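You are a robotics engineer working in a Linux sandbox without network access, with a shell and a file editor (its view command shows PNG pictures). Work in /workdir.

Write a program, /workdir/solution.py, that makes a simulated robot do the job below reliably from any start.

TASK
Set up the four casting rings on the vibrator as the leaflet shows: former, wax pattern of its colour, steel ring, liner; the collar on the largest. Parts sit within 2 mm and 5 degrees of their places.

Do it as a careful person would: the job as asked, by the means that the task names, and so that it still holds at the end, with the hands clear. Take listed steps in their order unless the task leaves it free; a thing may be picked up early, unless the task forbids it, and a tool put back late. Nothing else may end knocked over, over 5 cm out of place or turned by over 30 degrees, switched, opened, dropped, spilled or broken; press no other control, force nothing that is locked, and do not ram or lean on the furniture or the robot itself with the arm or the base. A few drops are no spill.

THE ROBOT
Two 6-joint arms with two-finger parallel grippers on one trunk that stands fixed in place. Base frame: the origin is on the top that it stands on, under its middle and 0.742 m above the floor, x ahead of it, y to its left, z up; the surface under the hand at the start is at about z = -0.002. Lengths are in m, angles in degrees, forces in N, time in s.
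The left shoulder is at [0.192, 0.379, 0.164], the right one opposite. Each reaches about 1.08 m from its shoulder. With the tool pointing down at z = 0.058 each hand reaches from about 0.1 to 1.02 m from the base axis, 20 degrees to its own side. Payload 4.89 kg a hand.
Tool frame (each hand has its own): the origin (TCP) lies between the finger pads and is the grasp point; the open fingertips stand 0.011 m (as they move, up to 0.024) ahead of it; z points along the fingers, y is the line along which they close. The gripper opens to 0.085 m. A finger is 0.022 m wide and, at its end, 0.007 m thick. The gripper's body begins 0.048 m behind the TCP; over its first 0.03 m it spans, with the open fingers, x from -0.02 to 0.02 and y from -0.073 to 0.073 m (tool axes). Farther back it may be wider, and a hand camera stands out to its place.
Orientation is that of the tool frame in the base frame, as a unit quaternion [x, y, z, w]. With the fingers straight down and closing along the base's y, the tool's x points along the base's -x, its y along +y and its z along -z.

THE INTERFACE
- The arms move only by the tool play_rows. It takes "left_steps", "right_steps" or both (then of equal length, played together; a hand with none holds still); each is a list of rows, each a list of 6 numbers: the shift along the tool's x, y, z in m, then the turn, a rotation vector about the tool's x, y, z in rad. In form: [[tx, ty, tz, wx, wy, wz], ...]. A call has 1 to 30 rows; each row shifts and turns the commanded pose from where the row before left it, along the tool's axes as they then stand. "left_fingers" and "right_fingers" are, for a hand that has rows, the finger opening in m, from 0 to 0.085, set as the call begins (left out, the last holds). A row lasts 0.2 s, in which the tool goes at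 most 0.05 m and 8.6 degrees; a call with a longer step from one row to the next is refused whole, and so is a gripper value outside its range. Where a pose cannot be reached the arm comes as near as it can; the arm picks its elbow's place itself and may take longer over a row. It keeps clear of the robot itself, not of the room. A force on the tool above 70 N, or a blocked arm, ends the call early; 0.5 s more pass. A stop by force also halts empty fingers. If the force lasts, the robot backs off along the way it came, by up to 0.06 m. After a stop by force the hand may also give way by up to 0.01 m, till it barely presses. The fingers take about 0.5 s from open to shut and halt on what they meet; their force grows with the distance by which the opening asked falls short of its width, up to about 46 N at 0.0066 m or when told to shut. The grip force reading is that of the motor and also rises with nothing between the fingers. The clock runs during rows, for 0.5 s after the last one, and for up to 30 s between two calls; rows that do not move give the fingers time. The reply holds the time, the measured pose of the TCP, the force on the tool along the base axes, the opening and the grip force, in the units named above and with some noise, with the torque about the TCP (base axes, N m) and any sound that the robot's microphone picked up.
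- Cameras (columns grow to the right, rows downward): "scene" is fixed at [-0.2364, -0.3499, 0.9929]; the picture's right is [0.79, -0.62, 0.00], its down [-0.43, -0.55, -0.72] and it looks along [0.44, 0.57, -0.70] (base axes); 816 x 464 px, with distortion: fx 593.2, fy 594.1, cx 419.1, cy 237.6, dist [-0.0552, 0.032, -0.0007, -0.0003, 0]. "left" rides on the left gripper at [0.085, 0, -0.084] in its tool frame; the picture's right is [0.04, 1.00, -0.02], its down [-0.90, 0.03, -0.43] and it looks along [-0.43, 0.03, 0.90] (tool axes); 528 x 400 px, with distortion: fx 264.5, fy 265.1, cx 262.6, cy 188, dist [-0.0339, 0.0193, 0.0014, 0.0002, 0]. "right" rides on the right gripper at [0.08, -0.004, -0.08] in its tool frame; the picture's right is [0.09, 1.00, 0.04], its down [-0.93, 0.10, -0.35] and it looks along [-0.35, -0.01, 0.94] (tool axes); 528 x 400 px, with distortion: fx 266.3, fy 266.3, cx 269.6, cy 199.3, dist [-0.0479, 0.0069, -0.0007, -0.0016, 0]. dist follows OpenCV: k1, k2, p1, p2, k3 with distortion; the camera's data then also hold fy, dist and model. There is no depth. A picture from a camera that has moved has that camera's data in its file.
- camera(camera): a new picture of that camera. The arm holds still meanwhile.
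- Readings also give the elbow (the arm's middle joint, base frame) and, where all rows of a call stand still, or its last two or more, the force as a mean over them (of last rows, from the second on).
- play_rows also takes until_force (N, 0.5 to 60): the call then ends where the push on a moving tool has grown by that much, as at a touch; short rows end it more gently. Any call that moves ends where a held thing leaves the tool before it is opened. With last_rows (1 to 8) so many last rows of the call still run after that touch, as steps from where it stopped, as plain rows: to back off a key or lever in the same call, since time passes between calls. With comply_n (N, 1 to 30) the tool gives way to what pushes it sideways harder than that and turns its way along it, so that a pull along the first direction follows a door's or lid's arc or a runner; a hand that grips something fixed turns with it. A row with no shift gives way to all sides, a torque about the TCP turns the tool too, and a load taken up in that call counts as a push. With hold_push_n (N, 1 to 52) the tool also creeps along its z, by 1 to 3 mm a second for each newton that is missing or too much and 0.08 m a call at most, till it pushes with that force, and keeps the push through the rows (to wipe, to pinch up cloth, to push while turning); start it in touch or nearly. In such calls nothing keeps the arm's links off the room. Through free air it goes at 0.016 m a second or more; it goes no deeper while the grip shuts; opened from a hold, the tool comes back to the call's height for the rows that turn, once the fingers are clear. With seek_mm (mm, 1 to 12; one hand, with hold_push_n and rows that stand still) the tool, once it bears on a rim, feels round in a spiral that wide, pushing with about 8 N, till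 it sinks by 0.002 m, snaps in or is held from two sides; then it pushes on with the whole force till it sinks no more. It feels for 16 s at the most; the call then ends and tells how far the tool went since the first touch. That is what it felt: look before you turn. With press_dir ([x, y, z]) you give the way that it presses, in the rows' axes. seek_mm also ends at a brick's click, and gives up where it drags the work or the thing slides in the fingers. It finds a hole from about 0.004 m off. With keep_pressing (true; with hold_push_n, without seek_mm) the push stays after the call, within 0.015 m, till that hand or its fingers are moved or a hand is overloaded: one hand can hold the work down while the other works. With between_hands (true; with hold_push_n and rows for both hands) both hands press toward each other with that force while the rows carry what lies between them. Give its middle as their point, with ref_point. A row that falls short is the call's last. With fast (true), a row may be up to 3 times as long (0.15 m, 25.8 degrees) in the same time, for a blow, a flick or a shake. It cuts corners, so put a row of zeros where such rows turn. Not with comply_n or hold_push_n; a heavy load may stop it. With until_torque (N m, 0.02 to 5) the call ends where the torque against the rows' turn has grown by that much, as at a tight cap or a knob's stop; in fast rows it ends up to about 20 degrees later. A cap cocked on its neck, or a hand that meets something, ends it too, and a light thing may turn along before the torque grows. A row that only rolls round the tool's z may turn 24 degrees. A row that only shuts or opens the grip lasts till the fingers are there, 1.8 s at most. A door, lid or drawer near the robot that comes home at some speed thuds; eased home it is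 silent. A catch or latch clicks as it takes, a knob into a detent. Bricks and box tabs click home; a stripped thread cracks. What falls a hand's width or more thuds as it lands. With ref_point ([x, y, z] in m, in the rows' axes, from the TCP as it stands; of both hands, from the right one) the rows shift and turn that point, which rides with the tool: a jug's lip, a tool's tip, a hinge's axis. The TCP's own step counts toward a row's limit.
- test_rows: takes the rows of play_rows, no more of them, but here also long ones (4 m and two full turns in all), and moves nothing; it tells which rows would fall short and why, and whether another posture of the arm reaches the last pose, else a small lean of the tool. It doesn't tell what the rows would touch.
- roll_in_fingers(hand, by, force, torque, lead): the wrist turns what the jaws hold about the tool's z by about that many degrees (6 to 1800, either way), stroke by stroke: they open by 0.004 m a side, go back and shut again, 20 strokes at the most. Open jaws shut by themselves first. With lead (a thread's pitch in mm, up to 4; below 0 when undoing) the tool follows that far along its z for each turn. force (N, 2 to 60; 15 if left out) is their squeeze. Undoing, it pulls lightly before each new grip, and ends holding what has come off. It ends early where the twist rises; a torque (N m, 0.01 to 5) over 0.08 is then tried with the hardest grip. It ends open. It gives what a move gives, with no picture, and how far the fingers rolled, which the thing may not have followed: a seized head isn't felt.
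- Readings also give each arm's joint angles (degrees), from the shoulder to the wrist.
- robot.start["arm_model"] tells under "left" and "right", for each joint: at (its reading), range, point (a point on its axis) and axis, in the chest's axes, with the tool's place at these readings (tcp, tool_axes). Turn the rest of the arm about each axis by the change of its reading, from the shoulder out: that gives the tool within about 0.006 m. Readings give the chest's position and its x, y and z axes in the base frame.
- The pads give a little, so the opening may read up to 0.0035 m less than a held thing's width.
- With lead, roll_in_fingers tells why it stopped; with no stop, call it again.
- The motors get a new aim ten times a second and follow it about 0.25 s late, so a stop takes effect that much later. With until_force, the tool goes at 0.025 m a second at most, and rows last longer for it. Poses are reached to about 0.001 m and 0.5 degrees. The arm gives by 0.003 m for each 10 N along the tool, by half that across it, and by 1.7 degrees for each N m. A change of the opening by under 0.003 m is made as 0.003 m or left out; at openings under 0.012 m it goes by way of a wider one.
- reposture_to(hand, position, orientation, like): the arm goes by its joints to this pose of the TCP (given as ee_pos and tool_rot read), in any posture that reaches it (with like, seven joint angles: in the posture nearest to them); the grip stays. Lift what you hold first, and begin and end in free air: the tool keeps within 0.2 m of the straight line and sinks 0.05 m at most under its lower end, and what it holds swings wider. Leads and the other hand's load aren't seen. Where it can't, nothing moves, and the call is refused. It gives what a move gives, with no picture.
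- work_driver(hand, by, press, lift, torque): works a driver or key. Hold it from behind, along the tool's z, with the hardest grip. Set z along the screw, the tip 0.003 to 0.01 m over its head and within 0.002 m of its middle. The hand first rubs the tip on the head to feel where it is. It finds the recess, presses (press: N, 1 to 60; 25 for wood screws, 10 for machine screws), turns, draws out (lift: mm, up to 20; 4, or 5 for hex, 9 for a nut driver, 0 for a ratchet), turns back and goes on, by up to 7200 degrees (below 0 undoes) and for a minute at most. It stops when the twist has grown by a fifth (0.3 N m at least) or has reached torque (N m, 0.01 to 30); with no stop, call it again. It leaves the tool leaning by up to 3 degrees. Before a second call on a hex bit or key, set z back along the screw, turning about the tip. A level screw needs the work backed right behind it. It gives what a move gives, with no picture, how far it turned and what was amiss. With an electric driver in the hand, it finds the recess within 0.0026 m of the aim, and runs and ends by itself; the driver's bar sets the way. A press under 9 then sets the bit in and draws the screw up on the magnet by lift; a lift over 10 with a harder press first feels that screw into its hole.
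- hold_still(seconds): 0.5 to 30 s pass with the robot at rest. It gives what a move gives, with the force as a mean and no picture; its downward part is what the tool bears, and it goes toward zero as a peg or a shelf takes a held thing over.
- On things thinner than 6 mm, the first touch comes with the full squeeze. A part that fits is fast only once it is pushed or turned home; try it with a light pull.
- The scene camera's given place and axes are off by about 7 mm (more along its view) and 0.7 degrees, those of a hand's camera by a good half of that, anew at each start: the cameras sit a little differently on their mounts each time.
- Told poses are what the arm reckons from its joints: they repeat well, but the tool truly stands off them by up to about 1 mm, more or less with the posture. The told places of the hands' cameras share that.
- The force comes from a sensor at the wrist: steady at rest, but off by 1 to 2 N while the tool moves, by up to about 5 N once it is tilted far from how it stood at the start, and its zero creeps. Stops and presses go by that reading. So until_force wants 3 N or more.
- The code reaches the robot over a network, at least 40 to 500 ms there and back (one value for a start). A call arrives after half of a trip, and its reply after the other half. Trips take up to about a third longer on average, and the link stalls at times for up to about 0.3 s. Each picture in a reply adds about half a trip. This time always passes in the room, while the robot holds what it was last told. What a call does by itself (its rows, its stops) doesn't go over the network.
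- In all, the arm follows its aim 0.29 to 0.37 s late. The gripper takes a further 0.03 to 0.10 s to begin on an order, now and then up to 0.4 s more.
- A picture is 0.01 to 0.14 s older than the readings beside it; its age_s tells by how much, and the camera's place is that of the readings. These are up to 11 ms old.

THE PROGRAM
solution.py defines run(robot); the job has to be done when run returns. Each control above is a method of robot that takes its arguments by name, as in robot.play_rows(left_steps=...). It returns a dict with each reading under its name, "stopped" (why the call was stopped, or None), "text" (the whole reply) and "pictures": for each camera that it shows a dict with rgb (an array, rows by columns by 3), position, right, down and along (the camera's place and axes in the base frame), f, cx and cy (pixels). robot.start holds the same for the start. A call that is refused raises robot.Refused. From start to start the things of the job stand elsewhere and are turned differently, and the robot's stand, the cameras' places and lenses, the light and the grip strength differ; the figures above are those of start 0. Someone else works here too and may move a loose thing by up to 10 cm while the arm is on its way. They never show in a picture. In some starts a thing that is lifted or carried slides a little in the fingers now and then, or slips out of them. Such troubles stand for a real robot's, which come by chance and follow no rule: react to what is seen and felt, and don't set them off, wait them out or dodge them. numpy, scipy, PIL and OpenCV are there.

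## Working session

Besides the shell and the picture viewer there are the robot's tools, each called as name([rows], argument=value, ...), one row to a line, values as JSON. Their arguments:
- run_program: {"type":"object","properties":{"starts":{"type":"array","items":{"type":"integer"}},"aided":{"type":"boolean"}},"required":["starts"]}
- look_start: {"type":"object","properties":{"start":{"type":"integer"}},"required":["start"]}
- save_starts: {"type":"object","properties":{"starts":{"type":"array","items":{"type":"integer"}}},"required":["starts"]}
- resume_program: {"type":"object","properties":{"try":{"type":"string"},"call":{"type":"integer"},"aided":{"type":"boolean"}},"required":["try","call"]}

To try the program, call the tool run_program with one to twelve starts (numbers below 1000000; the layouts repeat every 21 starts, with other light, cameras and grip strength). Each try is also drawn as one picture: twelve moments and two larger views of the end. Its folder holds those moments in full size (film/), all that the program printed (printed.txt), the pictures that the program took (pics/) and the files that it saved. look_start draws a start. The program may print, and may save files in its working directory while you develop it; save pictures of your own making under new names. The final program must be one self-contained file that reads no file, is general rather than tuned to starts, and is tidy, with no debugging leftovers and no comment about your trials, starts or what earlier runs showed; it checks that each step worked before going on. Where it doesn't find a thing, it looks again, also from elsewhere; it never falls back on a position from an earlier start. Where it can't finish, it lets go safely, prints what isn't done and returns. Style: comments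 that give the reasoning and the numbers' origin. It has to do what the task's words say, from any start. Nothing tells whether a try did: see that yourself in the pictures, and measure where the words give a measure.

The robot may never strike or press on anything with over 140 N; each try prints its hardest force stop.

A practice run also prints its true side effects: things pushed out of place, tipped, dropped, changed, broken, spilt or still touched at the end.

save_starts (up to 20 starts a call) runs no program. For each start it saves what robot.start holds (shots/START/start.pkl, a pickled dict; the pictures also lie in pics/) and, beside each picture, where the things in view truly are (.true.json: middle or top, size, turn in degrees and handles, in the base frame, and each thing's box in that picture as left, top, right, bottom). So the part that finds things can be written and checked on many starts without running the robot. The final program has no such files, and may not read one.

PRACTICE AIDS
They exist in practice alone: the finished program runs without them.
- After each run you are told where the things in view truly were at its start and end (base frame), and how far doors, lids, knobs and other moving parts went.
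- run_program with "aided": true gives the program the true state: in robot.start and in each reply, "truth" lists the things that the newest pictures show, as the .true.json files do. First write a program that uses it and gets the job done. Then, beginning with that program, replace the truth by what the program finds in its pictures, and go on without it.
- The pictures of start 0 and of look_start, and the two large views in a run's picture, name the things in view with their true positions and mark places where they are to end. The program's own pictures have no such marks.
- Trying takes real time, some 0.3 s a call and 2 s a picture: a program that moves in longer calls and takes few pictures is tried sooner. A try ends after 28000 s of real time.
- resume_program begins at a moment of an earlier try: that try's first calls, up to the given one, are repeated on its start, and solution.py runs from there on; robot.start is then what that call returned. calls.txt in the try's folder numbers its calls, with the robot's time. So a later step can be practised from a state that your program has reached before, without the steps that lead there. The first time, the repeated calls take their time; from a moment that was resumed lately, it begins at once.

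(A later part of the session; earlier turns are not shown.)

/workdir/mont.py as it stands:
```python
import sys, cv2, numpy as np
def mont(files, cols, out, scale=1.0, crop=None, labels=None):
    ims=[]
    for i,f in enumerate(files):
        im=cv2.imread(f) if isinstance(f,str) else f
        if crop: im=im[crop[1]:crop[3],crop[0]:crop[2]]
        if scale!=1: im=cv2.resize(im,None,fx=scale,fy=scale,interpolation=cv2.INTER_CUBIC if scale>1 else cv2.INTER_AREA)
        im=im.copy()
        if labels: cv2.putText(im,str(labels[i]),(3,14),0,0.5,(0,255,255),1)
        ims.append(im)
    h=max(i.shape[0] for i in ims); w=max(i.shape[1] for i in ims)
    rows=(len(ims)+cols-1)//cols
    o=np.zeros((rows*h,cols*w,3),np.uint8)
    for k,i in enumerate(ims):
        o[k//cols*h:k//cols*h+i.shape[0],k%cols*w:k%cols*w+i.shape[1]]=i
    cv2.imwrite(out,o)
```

View /workdir/tmp/a.png

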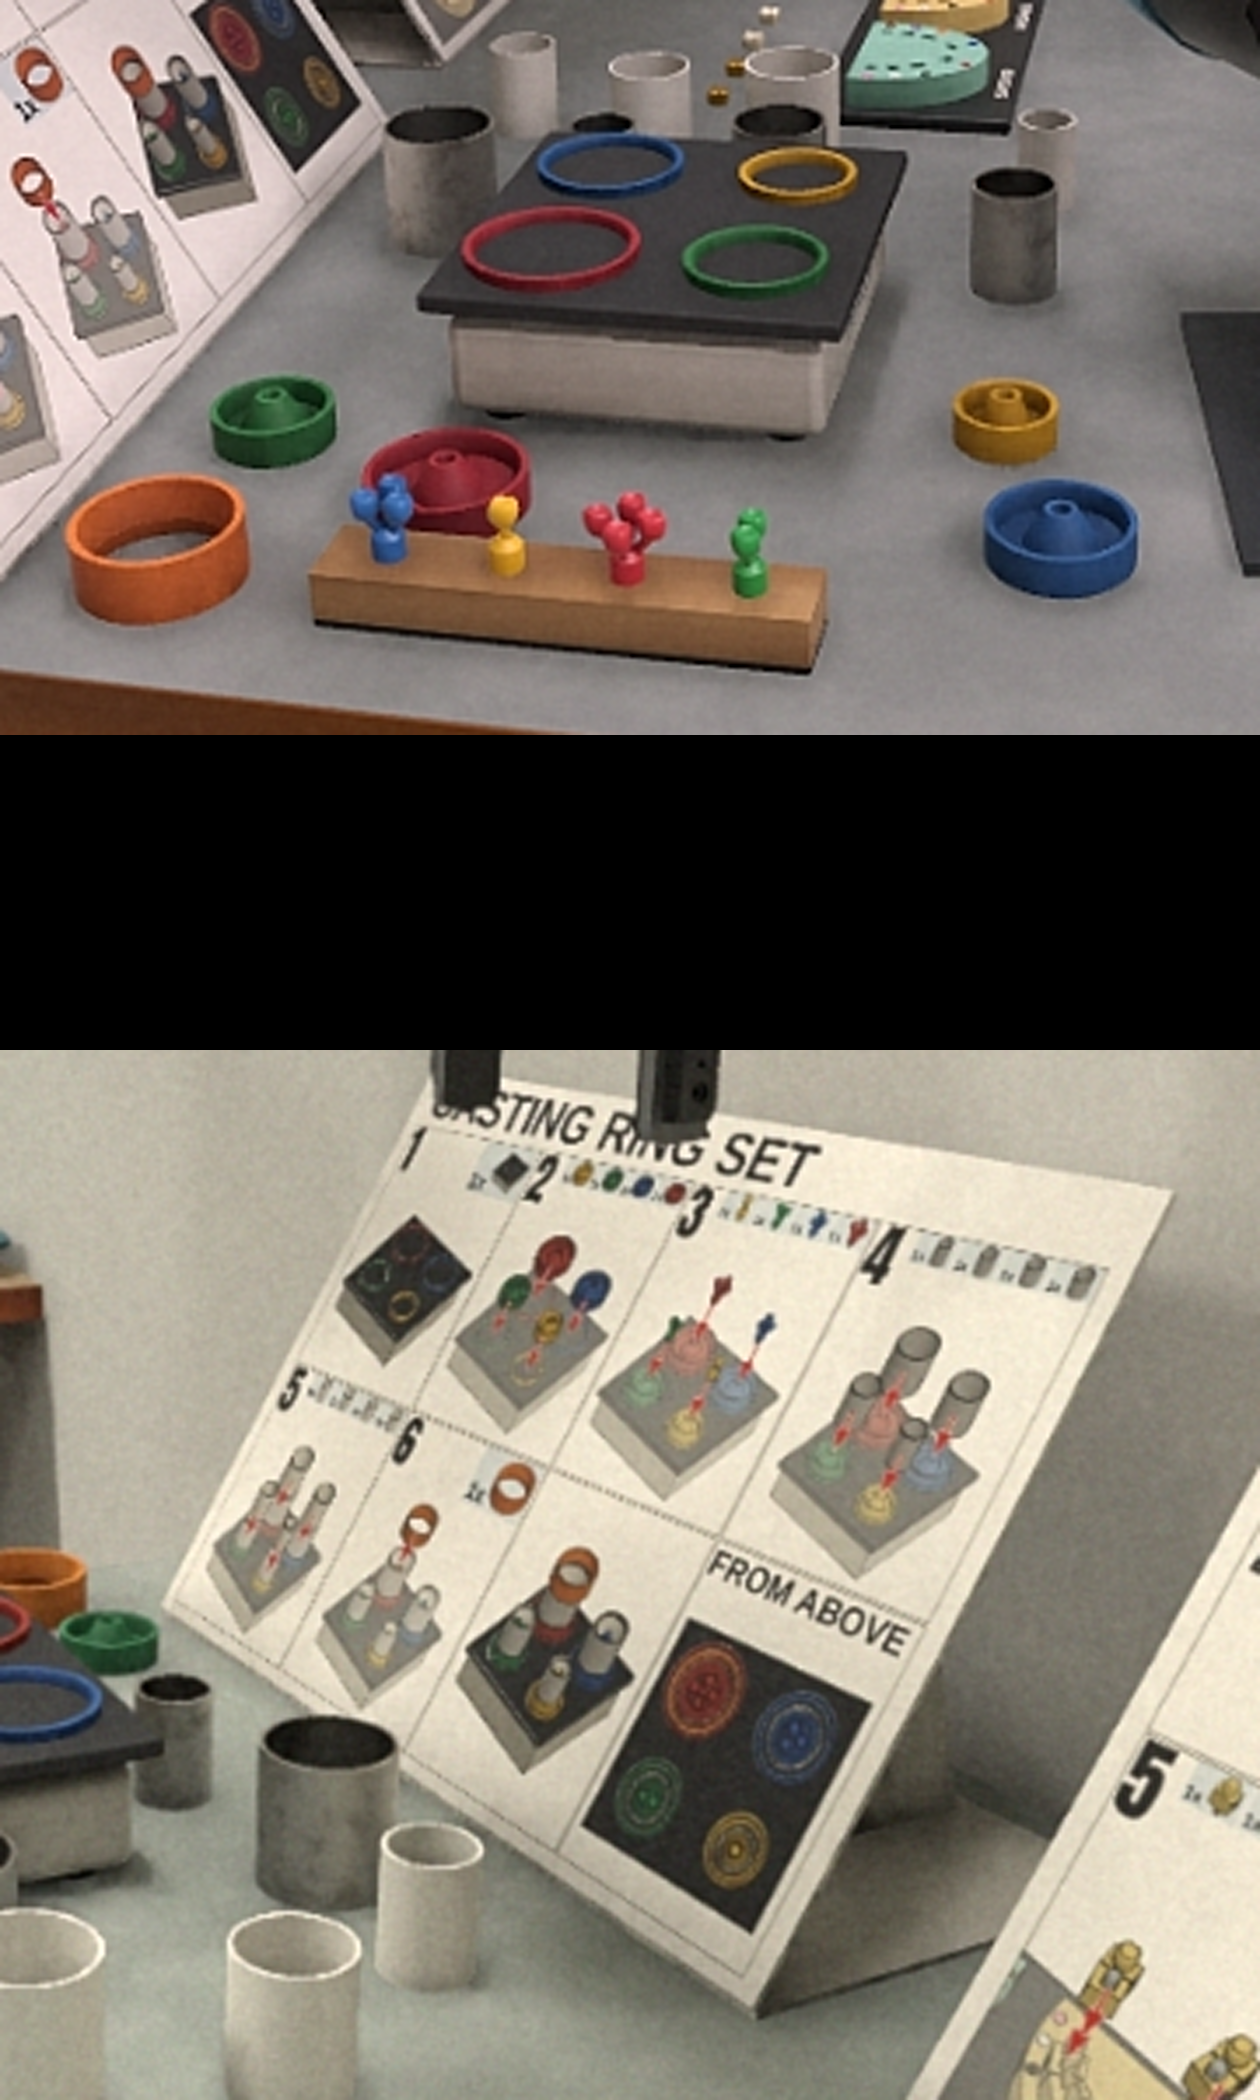

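```bash
cd /workdir; python3 - <<'E'
import json,pickle,cv2
import numpy as np
S=1500
im=np.full((1000,1200,3),255,np.uint8)
def px(x,y): return (int((0.7-y)*S),int((0.65-x)*S))
col={'red':(0,0,255),'blue':(255,0,0),'green':(0,160,0),'yellow':(0,200,230),'orange':(0,120,255)}
for i in range(21):
    T={}
    for c in ('scene','right','left'):
        for t in json.load(open(f'/workdir/shots/{i}/pics/000_{c}.true.json'))['things']: T[t['name']]=t
    for n,t in T.items():
        c=col.get(n.split()[0],(60,60,60) if 'casting' in n else (200,170,200))
        cv2.circle(im,px(*t['centre'][:2]),int(t['size'][0]/2*S),c,1,cv2.LINE_AA)
    rl={n:np.hypot(t['centre'][0]-.06,t['centre'][1]-.42) for n,t in T.items()}
    rr={n:np.hypot(t['centre'][0]-.06,t['centre'][1]+.42) for n,t in T.items()}
    gaps=[]
    for a in T:
        for b in T:
            if a<b and not('wax' in a and 'wax' in b): gaps.append((round(np.hypot(*(np.array(T[a]['centre'][:2])-T[b]['centre'][:2]))-T[a]['size'][0]/2-T[b]['size'][0]/2,3),a,b))
    print(i,[(n[:10],round(rl[n],3).item(),round(rr[n],3).item()) for n in T if rl[n]<0.27], sorted(gaps)[0][0], [(T[n]['yaw']) for n in T if 'wax' in n], max(t['tilt'] for t in T.values()))
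cv2.circle(im,px(.06,.42),int(.075*S),(0,0,0),2)
cv2.circle(im,px(.06,.42),int(.25*S),(0,0,0),1)
cv2.circle(im,px(.06,-.42),int(.92*S),(0,0,0),1)
for v in np.arange(0,0.7,0.1):
    cv2.putText(im,f'x{v:.1f}',(0,px(v,0)[1]),0,0.5,(0,0,0)); cv2.putText(im,f'y{v:.1f}',(px(0,v)[0],15),0,0.5,(0,0,0))
cv2.imwrite('tmp/a.png',im)
E
```

```text
0 [('blue rubbe', 0.17, 0.863), ('small cast', 0.187, 0.719)] 0.022 [-98.0, -98.0, -98.0, -98.0] 0
1 [('blue rubbe', 0.184, 0.934), ('small cast', 0.147, 0.773), ('mini ring ', 0.258, 0.649)] 0.02 [-93.0, -93.0, -93.0, -93.0] 0
2 [('blue rubbe', 0.127, 0.869), ('medium cas', 0.18, 0.754), ('mini ring ', 0.244, 0.659)] 0.024 [-95.0] 0
3 [('blue rubbe', 0.169, 0.9), ('green wax ', 0.259, 0.989), ('small cast', 0.145, 0.776), ('yellow rub', 0.243, 0.918), ('mini ring ', 0.203, 0.683)] 0.024 [-96.0, -96.0, -96.0, -96.0] 0
4 [('blue rubbe', 0.208, 0.954), ('small cast', 0.154, 0.739), ('yellow rub', 0.163, 0.87)] 0.02 [-96.0, -96.0, -96.0, -96.0] 0
5 [('red wax pa', 0.266, 0.91), ('blue rubbe', 0.117, 0.814), ('green wax ', 0.226, 0.904), ('small cast', 0.218, 0.641), ('yellow rub', 0.2, 0.827)] 0.022 [-97.0, -97.0, -97.0, -97.0] 0
6 [('blue rubbe', 0.151, 0.876), ('green wax ', 0.268, 1.01), ('small cast', 0.118, 0.773)] 0.018 [-93.0, -93.0, -93.0, -93.0] 0
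7 [('medium cas', 0.177, 0.787), ('small cast', 0.245, 0.694)] 0.024 [-94.0, -94.0, -94.0, -94.0] 0
8 [('medium cas', 0.188, 0.728), ('small cast', 0.227, 0.658)] 0.019 [-97.0, -97.0, -97.0] 0
9 [('blue rubbe', 0.182, 0.937), ('small cast', 0.215, 0.727), ('yellow rub', 0.178, 0.861)] 0.024 [-98.0, -98.0, -98.0, -98.0] 0
10 [('blue rubbe', 0.182, 0.931), ('small cast', 0.211, 0.684), ('yellow rub', 0.171, 0.827)] 0.023 [-98.0, -98.0, -98.0, -98.0] 0
11 [('blue rubbe', 0.147, 0.899), ('small cast', 0.137, 0.797), ('yellow rub', 0.262, 0.985), ('mini ring ', 0.239, 0.698)] 0.023 [-92.0, -92.0, -92.0, -92.0] 0
12 [('large ring', 0.257, 0.667), ('blue rubbe', 0.16, 0.897), ('green wax ', 0.261, 1.006), ('small cast', 0.138, 0.754), ('yellow rub', 0.265, 0.956), ('mini ring ', 0.222, 0.651)] 0.027 [-93.0, -93.0, -93.0, -93.0] 0
13 [('large ring', 0.26, 0.686), ('blue rubbe', 0.222, 0.953), ('medium cas', 0.184, 0.793)] 0.019 [-97.0, -97.0, -97.0, -97.0] 0
14 [('blue rubbe', 0.244, 0.944), ('small cast', 0.187, 0.707), ('mini ring ', 0.246, 0.647)] 0.026 [-98.0, -98.0, -98.0, -98.0] 0
15 [('blue rubbe', 0.153, 0.931), ('small cast', 0.186, 0.741), ('yellow rub', 0.132, 0.86), ('mini ring ', 0.268, 0.598)] 0.021 [-97.0, -97.0, -97.0, -97.0] 0
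16 [('red wax pa', 0.265, 1.031), ('green wax ', 0.234, 1.022), ('small cast', 0.2, 0.671), ('mini ring ', 0.269, 0.647)] 0.02 [-87.0, -87.0, -87.0, -87.0] 0
17 [('blue rubbe', 0.136, 0.905), ('green wax ', 0.255, 1.014), ('small cast', 0.185, 0.724), ('mini ring ', 0.215, 0.664)] 0.029 [-92.0, -92.0, -92.0, -92.0] 0
18 [('large ring', 0.239, 0.682), ('blue rubbe', 0.173, 0.874), ('small cast', 0.189, 0.747), ('yellow rub', 0.224, 0.95), ('mini ring ', 0.263, 0.614)] 0.02 [-96.0, -96.0, -96.0, -96.0] 0
19 [('blue rubbe', 0.138, 0.834), ('small cast', 0.235, 0.677), ('yellow rub', 0.224, 0.972)] 0.026 [-95.0, -95.0, -95.0, -95.0] 0
20 [('blue rubbe', 0.203, 0.883), ('medium cas', 0.207, 0.796), ('small cast', 0.174, 0.727)] 0.025 [-98.0, -98.0, -98.0, -98.0] 0
```

View /workdir/tmp/a.png

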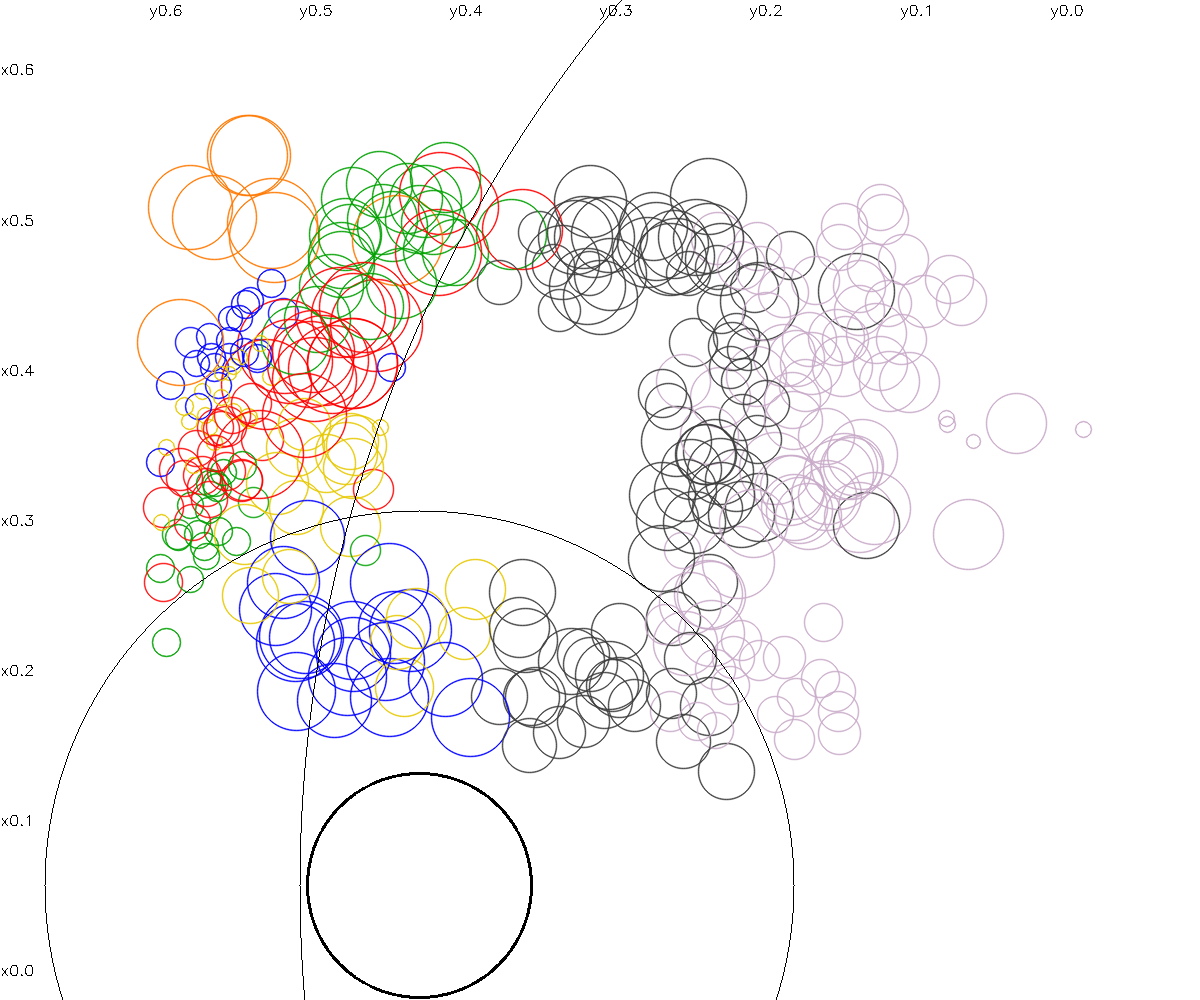

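look_start(start=9)

```text
time: 0.0
left_ee_pos: [0.4157, 0.461, 0.3551]
left_tool_rot: [0.0, 1.0, 0.0, 0.0]
left_force: [0.0, 0.0, 0.0]
left_wrist_torque: [0.0, 0.0, 0.0]
left_grip_width: 0.0851
left_grasp_force: 0.0
left_joint angles: [-28.6, -21.9, 0.0, 106.2, 84.4, 90.0, -28.6]
left_elbow: [-0.0759, 0.338, 0.558]
right_ee_pos: [0.4709, 0.0617, 0.2745]
right_tool_rot: [0.0, 1.0, 0.0, 0.001]
right_force: [0.0, 0.0, 0.0]
right_wrist_torque: [0.0, 0.0, 0.0]
right_grip_width: 0.0851
right_grasp_force: 0.1
right_joint angles: [37.3, 17.8, 0.0, 79.8, 97.7, 90.0, 37.3]
right_elbow: [0.159, -0.3361, 0.5691]
chest position: [0.0, -0.0, 0.164]
chest axes: [[1.0, 0.0, 0.0], [0.0, 1.0, 0.0], [0.0, 0.0, 1.0]]
pictures: runs/003_start9/pics/000_scene.png, runs/003_start9/pics/000_right.png, runs/003_start9/pics/000_left.png
```

```bash
cd /workdir; cat > base_dev.py <<'E'
import numpy as np, pickle, os, time
from scipy.spatial.transform import Rotation as Ro
R0=np.diag([-1.,1.,-1.])
def ori(yaw=0,tilt=0,roll=0):
    return Ro.from_euler('z',yaw,degrees=True).as_matrix()@R0@Ro.from_euler('y',tilt,degrees=True).as_matrix()@Ro.from_euler('x',roll,degrees=True).as_matrix()
class Dev:
    def __init__(s,robot):
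        s.r=robot; s.last=robot.start; s.log=[]
        s.cmd={h:s.meas(h) for h in('left','right')}
    def meas(s,h): return np.array(s.last[h+'_ee_pos']),Ro.from_quat(s.last[h+'_tool_rot']).as_matrix()
    def rows(s,h,p,R,step=0.04,ang=8):
        p0,Ra=s.cmd[h]; p=np.array(p,float)
        rv=Ro.from_matrix(Ra.T@R).as_rotvec()
        n=int(max(1,np.ceil(np.linalg.norm(p-p0)/step),np.ceil(np.degrees(np.linalg.norm(rv))/ang)))
        out=[]
        for i in range(n):
            Ri=Ra@Ro.from_rotvec(rv*i/n).as_matrix()
            out.append(list(map(float,Ri.T@(p-p0)/n))+list(map(float,rv/n)))
        return out
    def go(s,h,p,R,step=0.04,fingers=None,**kw):
        rows=s.rows(h,p,R,step)
        if fingers is not None: kw[h+'_fingers']=fingers
        for i in range(0,len(rows),30):
            s.last=s.r.play_rows(**{h+'_steps':rows[i:i+30]},**kw)
        s.cmd[h]=(np.array(p,float),R)
        pm,Rm=s.meas(h)
        print(h,'t',s.last['time'],'to',np.round(p,4),'err',np.round((pm-p)*1000,2),np.round(np.degrees(Ro.from_matrix(Rm@R.T).as_rotvec()),2),s.last['stopped'],s.last[h+'_force'],s.last[h+'_grip_width'],s.last[h+'_grasp_force'],list(s.last['pictures']))
        return s.last
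    def pic(s,h,tag=''):
        o=s.r.camera(camera=h); s.log.append((tag,h,o,s.last)); return o
    def save(s): pickle.dump(s.log,open('log.pkl','wb'))
E
cat base_dev.py > solution.py; cat >> solution.py <<'E'
def run(robot):
    print(os.getcwd(), [a for a in dir(robot) if not a.startswith('_')])
    d=Dev(robot)
    t=time.time()
    o=d.go('left',[0.42,0.40,0.25],ori()); print(o['text']); print(list(o), time.time()-t)
    o=d.pic('left','over'); print(o['text']); print(list(o), time.time()-t); print(o.get('truth'))
    d.go('left',[0.42,0.53,0.12],ori()); d.pic('left')
    d.go('left',[0.39,0.545,0.08],ori(90)); d.pic('left')
    d.go('left',[0.42,0.40,0.2],ori())
    d.go('left',[0.50,0.25,0.17],ori(0,-30)); d.pic('left')
    d.go('left',[0.52,0.40,0.2],ori(0,-30)); d.pic('left')
    d.go('left',[0.42,0.40,0.2],ori())
    for p in ([0.30,0.42,0.02],[0.26,0.42,0.02],[0.22,0.42,0.02]):
        o=robot.test_rows(left_steps=d.rows('left',p,ori(),0.02)); print(list(o)); print(o['text'])
    d.save()
E
```

```text
(no output)
```

run_program(starts=[9], aided=true)

```text
start 9: the program ran to its end; ended at 15 s after 15 calls; force stops 0; side effects: none; picture: runs/004_start9/film.png
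truly, at the start (base frame, m): red rubber former middle [0.442, 0.473, 0.005], turned -98.0 degrees; red wax pattern middle [0.366, 0.549, 0.023], turned -98.0 degrees; large casting ring middle [0.492, 0.236, 0.023], turned -95.0 degrees; large ring liner middle [0.334, 0.141, 0.021], turned -93.0 degrees; blue rubber former middle [0.222, 0.503, 0.005], turned -82.0 degrees; blue wax pattern middle [0.447, 0.536, 0.023], turned -98.0 degrees; medium casting ring middle [0.336, 0.22, 0.021], turned -98.0 degrees; medium ring liner middle [0.406, 0.138, 0.02], turned -78.0 degrees; green rubber former middle [0.518, 0.428, 0.005], turned -70.0 degrees; green wax pattern middle [0.325, 0.555, 0.023], turned -98.0 degrees; small casting ring middle [0.229, 0.287, 0.02], turned -119.0 degrees; small ring liner middle [0.477, 0.098, 0.018], turned -105.0 degrees; yellow rubber former middle [0.238, 0.422, 0.005], turned -64.0 degrees; yellow wax pattern middle [0.406, 0.544, 0.023], turned -98.0 degrees; mini casting ring middle [0.419, 0.212, 0.018], turned -88.0 degrees; mini ring liner middle [0.21, 0.194, 0.017], turned -133.0 degrees
truly, at the end (base frame, m): red rubber former middle [0.442, 0.473, 0.005], turned -98.0 degrees; red wax pattern middle [0.366, 0.549, 0.023], turned -98.0 degrees; large casting ring middle [0.492, 0.236, 0.023], turned -95.0 degrees; large ring liner middle [0.334, 0.141, 0.021], turned -93.0 degrees; blue rubber former middle [0.222, 0.503, 0.005], turned -82.0 degrees; blue wax pattern middle [0.447, 0.536, 0.023], turned -98.0 degrees; medium casting ring middle [0.336, 0.22, 0.021], turned -98.0 degrees; medium ring liner middle [0.406, 0.138, 0.02], turned -78.0 degrees; green rubber former middle [0.518, 0.428, 0.005],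 turned -70.0 degrees; green wax pattern middle [0.325, 0.555, 0.023], turned -98.0 degrees; small casting ring middle [0.229, 0.287, 0.02], turned -119.0 degrees; small ring liner middle [0.477, 0.098, 0.018], turned -105.0 degrees; yellow rubber former middle [0.238, 0.422, 0.005], turned -64.0 degrees; yellow wax pattern middle [0.406, 0.544, 0.023], turned -98.0 degrees; mini casting ring middle [0.419, 0.212, 0.018], turned -88.0 degrees; mini ring liner middle [0.21, 0.194, 0.017], turned -133.0 degrees
11, 0.033], 'yaw': -98.0, 'tilt': 0, 'foot_top_z': [0.007, 0.04]}, {'name': 'small casting ring', 'centre': [0.229, 0.287, 0.02], 'size': [0.038, 0.038, 0.049], 'yaw': -119.0, 'tilt': 0, 'foot_top_z': [-0.005, 0.044]}, {'name': 'small ring liner', 'centre': [0.477, 0.098, 0.018], 'size': [0.034, 0.034, 0.046], 'yaw': -105.0, 'tilt': 0, 'foot_top_z': [-0.005, 0.041]}, {'name': 'yellow rubber former', 'centre': [0.238, 0.422, 0.005], 'size': [0.04, 0.04, 0.019], 'yaw': -64.0, 'tilt': 0, 'foot_top_z': [-0.005, 0.015]}, {'name': 'yellow wax pattern', 'centre': [0.406, 0.544, 0.023], 'size': [0.011, 0.011, 0.033], 'yaw': -98.0, 'tilt': 0, 'foot_top_z': [0.007, 0.04]}, {'name': 'mini casting ring', 'centre': [0.419, 0.212, 0.018], 'size': [0.032, 0.032, 0.046], 'yaw': -88.0, 'tilt': 0, 'foot_top_z': [-0.005, 0.041]}, {'name': 'mini ring liner', 'centre': [0.21, 0.194, 0.017], 'size': [0.027, 0.027, 0.043], 'yaw': -133.0, 'tilt': 0, 'foot_top_z': [-0.005, 0.038]}]
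left t 3.3 to [0.42 0.53 0.12] err [ 0.  -0.1  0. ] [-0.11  0.    0.  ] None [0.3, -0.5, 0.3] 0.0851 0.0 []
left t 6.5 to [0.39  0.545 0.08 ] err [0.2 0.2 0.7] [-0.24 -0.24 -0.16] None [0.5, 0.2, -0.1] 0.0851 0.2 []
left t 9.7 to [0.42 0.4  0.2 ] err [-0.3  0.4  0.2] [-0.11 -0.11  0.11] None [0.6, 0.3, 0.0] 0.0851 0.1 []
left t 11.4 to [0.5  0.25 0.17] err [0.5 0.2 0.6] [ 0.25  0.2  -0.05] None [-0.4, -0.1, 0.6] 0.0851 0.0 []
left t 13.1 to [0.52 0.4  0.2 ] err [0.  0.8 0.2] [-0.11  0.09 -0.03] None [-1.1, -0.4, 1.3] 0.0851 0.1 []
left t 14.8 to [0.42 0.4  0.2 ] err [0.1 0.2 1.1] [ 0.   -0.11  0.  ] None [0.4, 0.3, 0.2] 0.0851 0.0 []
['stopped', 'text', 'left hand would fall short', 'truth', 'pictures']
left hand would fall short: row 11 (row 11: the arm would meet the robot's body; short by 0.014 m and 0.0 degrees; no clear posture reaches the last pose from here; it does with the tool turned by [-15.0, 0.0, 0.0] degrees about the base axes)
['stopped', 'text', 'left hand would fall short', 'truth', 'pictures']
left hand would fall short: row 11, 12, 13 (row 11: the arm would meet the robot's body; short by 0.005 m and 0.0 degrees; another posture of the arm reaches the last pose)
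['stopped', 'text', 'left hand would fall short', 'truth', 'pictures']
left hand would fall short: row 11, 12, 13, 14 (row 11: the arm would meet the robot's body; short by 0.01 m and 0.0 degrees; no clear posture reaches the last pose from here; it does with the tool turned by [-21.0, 21.0, 0.0] degrees about the base axes)
```

```bash
cd /workdir; ls -R runs/004_start9; cut -c1-400 runs/004_start9/printed.txt | head -40; cat runs/004_start9/calls.txt | cut -c1-200; python3 -c "
from mont import *
import glob
f=sorted(glob.glob('runs/004_start9/pics/*left.png'))
print(f)
mont(f[-5:-1],2,'tmp/a.png',1.8)"
```

```text
runs/004_start9:
calls.txt
film
film.png
log.pkl
pics
printed.txt
solution.py

runs/004_start9/film:
00_0s.png
01_0s.png
02_7s.png
03_7s.png
04_7s.png
05_7s.png
06_13s.png
07_13s.png
08_13s.png
09_13s.png
10_15s.png
11_15s.png

runs/004_start9/pics:
000_left.json
000_left.png
000_right.json
000_right.png
000_scene.json
000_scene.png
002_left.json
002_left.png
004_left.json
004_left.png
007_left.json
007_left.png
010_left.json
010_left.png
013_left.json
013_left.png
/workdir/runs/004_start9 ['Refused', 'start']
left t 1.5 to [0.42 0.4  0.25] err [-0.2  0.2  0.2] [0.11 0.   0.  ] None [0.5, 0.9, 0.3] 0.0851 0.0 []
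time: 1.5
left_ee_pos: [0.4198, 0.4002, 0.2502]
left_tool_rot: [0.0, 1.0, 0.001, 0.0]
left_force: [0.5, 0.9, 0.3]
left_wrist_torque: [-0.13, 0.07, 0.01]
left_grip_width: 0.0851
left_grasp_force: 0.0
left_joint angles: [-18.6, -20.9, 0.0, 121.0, 100.2, 90.1, -18.6]
left_elbow: [-0.081, 0.365, 0.561]
right_ee_pos: [0.4709, 0.0617, 0.2745]
right_tool_rot: [0.0, 1.0, 0.0, 0.001]
right_force: [-0.1, -0.1, 0.0]
right_wrist_torque: [0.02, -0.01, 0.0]
right_grip_width: 0.0851
right_grasp_force: 0.0
right_joint angles: [37.3, 17.8, 0.0, 79.8, 97.7, 90.0, 37.3]
right_elbow: [0.159, -0.3361, 0.5691]
left joints allow a turn about the tool's z of: [150.0, -190.0]
chest position: [0.0, -0.0, 0.164]
chest axes: [[1.0, 0.0, 0.0], [0.0, 1.0, 0.0], [0.0, 0.0, 1.0]]
['stopped', 'text', 'time', 'left_ee_pos', 'left_tool_rot', 'left_force', 'left_wrist_torque', 'left_grip_width', 'left_grasp_force', 'left_joint angles', 'left_elbow', 'right_ee_pos', 'right_tool_rot', 'right_force', 'right_wrist_torque', 'right_grip_width', 'right_grasp_force', 'right_joint angles', 'right_elbow', "left joints allow a turn about the tool's z of", 'chest position', 'chest axes', 
taken
['stopped', 'text', 'taken', 'truth', 'pictures'] 1.57230806350708
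[{'name': 'red rubber former', 'centre': [0.442, 0.473, 0.005], 'size': [0.06, 0.06, 0.019], 'yaw': -98.0, 'tilt': 0, 'foot_top_z': [-0.005, 0.015]}, {'name': 'red wax pattern', 'centre': [0.366, 0.549, 0.023], 'size': [0.027, 0.027, 0.033], 'yaw': -98.0, 'tilt': 0, 'foot_top_z': [0.007, 0.04]}, {'name': 'large casting ring', 'centre': [0.492, 0.236, 0.023], 'size': [0.051, 0.051, 0.055], 'yaw': -
left t 3.3 to [0.42 0.53 0.12] err [ 0.  -0.1  0. ] [-0.11  0.    0.  ] None [0.3, -0.5, 0.3] 0.0851 0.0 []
left t 6.5 to [0.39  0.545 0.08 ] err [0.2 0.2 0.7] [-0.24 -0.24 -0.16] None [0.5, 0.2, -0.1] 0.0851 0.2 []
left t 9.7 to [0.42 0.4  0.2 ] err [-0.3  0.4  0.2] [-0.11 -0.11  0.11] None [0.6, 0.3, 0.0] 0.0851 0.1 []
left t 11.4 to [0.5  0.25 0.17] err [0.5 0.2 0.6] [ 0.25  0.2  -0.05] None [-0.4, -0.1, 0.6] 0.0851 0.0 []
left t 13.1 to [0.52 0.4  0.2 ] err [0.  0.8 0.2] [-0.11  0.09 -0.03] None [-1.1, -0.4, 1.3] 0.0851 0.1 []
left t 14.8 to [0.42 0.4  0.2 ] err [0.1 0.2 1.1] [ 0.   -0.11  0.  ] None [0.4, 0.3, 0.2] 0.0851 0.0 []
['stopped', 'text', 'left hand would fall short', 'truth', 'pictures']
left hand would fall short: row 11 (row 11: the arm would meet the robot's body; short by 0.014 m and 0.0 degrees; no clear posture reaches the last pose from here; it does with the tool turned by [-15.0, 0.0, 0.0] degrees about the base axes)
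['stopped', 'text', 'left hand would fall short', 'truth', 'pictures']
left hand would fall short: row 11, 12, 13 (row 11: the arm would meet the robot's body; short by 0.005 m and 0.0 degrees; another posture of the arm reaches the last pose)
['stopped', 'text', 'left hand would fall short', 'truth', 'pictures']
left hand would fall short: row 11, 12, 13, 14 (row 11: the arm would meet the robot's body; short by 0.01 m and 0.0 degrees; no clear posture reaches the last pose from here; it does with the tool turned by [-21.0, 21.0, 0.0] degrees about the base axes)
1 1.5 s play_rows
2 1.6 s camera
3 3.3 s play_rows
4 3.4 s camera
5 6.5 s play_rows
6 6.6 s camera
7 9.7 s play_rows
8 11.4 s play_rows
9 11.5 s camera
10 13.1 s play_rows
11 13.1 s camera
12 14.8 s play_rows
13 14.8 s test_rows
14 14.9 s test_rows
15 14.9 s test_rows
['runs/004_start9/pics/000_left.png', 'runs/004_start9/pics/002_left.png', 'runs/004_start9/pics/004_left.png', 'runs/004_start9/pics/007_left.png', 'runs/004_start9/pics/010_left.png', 'runs/004_start9/pics/013_left.png']
```

View /workdir/tmp/a.png

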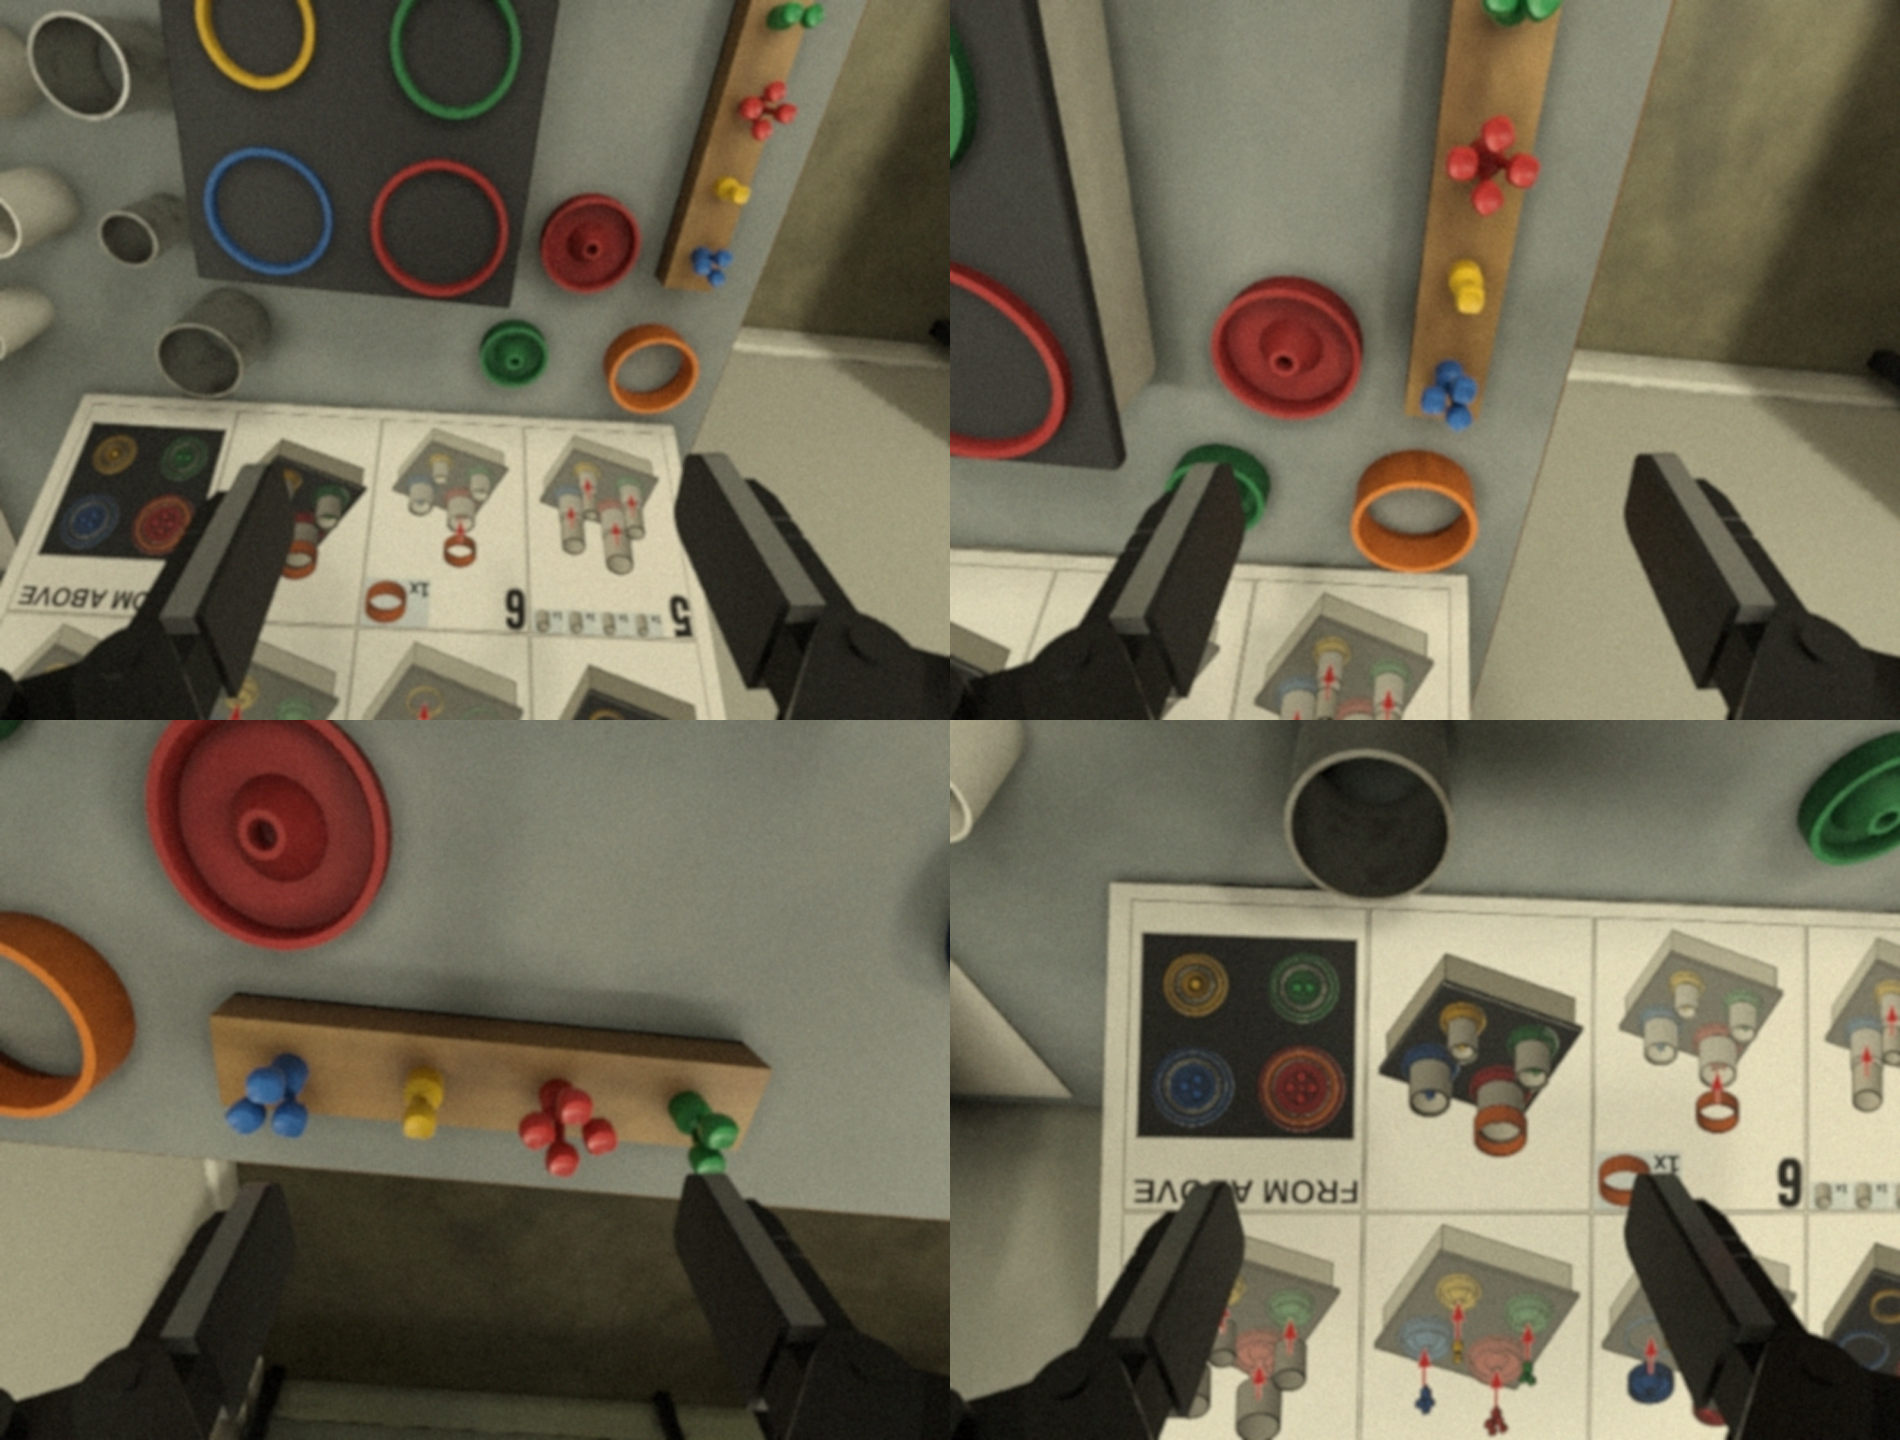

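View /workdir/runs/004_start9/film.png

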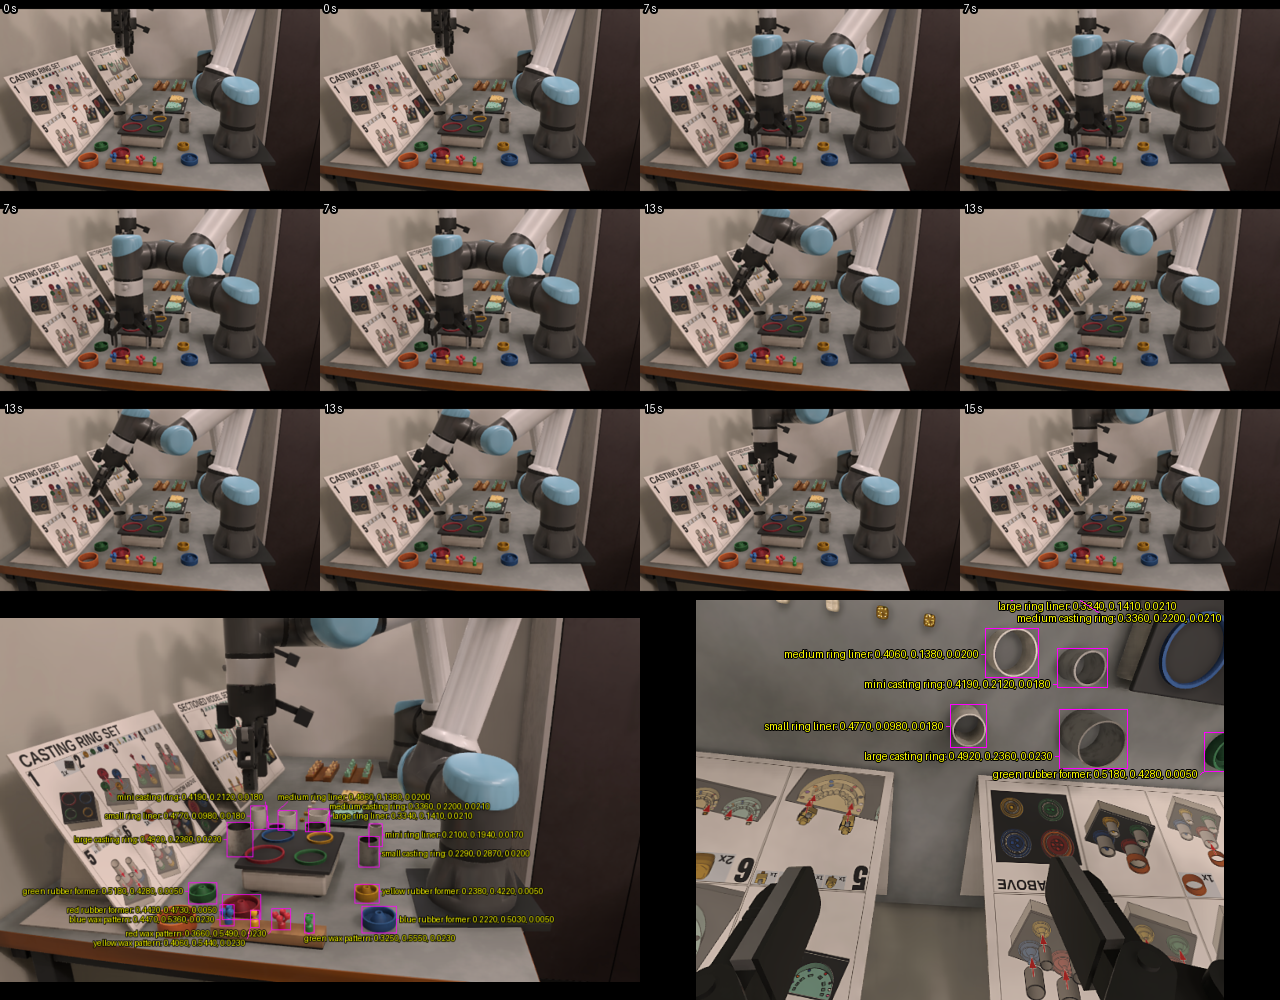

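```bash
cd /workdir; python3 - <<'E'
import json,pickle,cv2
import numpy as np
from mont import *
np.set_printoptions(precision=3,suppress=True,linewidth=200)
ims=[];L=[]
def proj(c,P):
    R=np.array([c['right'],c['down'],c['along']]); X=(np.atleast_2d(P)-c['position'])@R.T
    K=np.array([[c['f'],0,c['cx']],[0,c['fy'],c['cy']],[0,0,1]])
    return cv2.projectPoints(X,np.zeros(3),np.zeros(3),K,np.array(c['dist'],float))[0][:,0]
for i in range(21):
    d=pickle.load(open(f'/workdir/shots/{i}/start.pkl','rb')); c=d['pictures']['scene']
    print(i,c['position'],c['along'],c['f'])
    if i in (0,2,3,7,10,6):
        im=c['rgb'][...,::-1].copy()
        for z in (0,0.1,0.2,0.3,0.4,0.5):
            for x in (0,-0.1):
                u=proj(c,[x,0,z])[0]; cv2.circle(im,tuple(np.int32(u)),2,(0,0,255) if x==0 else (0,255,0),-1)
        ims.append(im);L.append(i)
mont(ims,2,'tmp/a.png',1,labels=L)
E
```

```text
0 [-0.236 -0.35   0.993] [ 0.443  0.565 -0.696] 593.2
1 [-0.019  1.622  0.65 ] [ 0.256 -0.894 -0.368] 617.3
2 [-0.115  0.055  0.841] [ 0.32   0.391 -0.863] 365.4
3 [0.081 1.688 0.475] [ 0.164 -0.957 -0.24 ] 617.3
4 [-0.006  1.762  0.429] [ 0.215 -0.957 -0.193] 575.8
5 [ 0.03  -0.446  0.366] [ 0.462  0.844 -0.271] 597.7
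6 [-0.004  1.385  0.37 ] [ 0.275 -0.943 -0.187] 623.5
7 [-0.094  0.033  0.844] [ 0.481  0.243 -0.843] 426.5
8 [-0.024 -0.098  0.85 ] [ 0.359  0.46  -0.812] 588.7
9 [0.267 1.154 0.403] [ 0.025 -0.956 -0.293] 623.5
10 [-0.026  1.296  0.498] [ 0.349 -0.882 -0.315] 587.3
11 [0.117 1.378 0.371] [ 0.155 -0.963 -0.223] 605.1
12 [0.169 1.382 0.387] [ 0.119 -0.971 -0.21 ] 605.1
13 [-0.058  1.3    0.339] [ 0.36  -0.917 -0.172] 617.3
14 [-0.133  1.923  0.579] [ 0.284 -0.927 -0.246] 599.1
15 [ 0.158 -0.401  0.438] [ 0.165  0.916 -0.366] 577.2
16 [-0.098  0.05   0.851] [ 0.479  0.382 -0.79 ] 380.9
17 [ 0.124 -0.439  0.34 ] [ 0.256  0.943 -0.214] 587.3
18 [0.001 1.337 0.395] [ 0.307 -0.926 -0.22 ] 593.2
19 [ 0.113 -0.035  0.921] [ 0.172  0.45  -0.876] 581.5
20 [0.23  1.288 0.323] [ 0.126 -0.979 -0.16 ] 617.3
```

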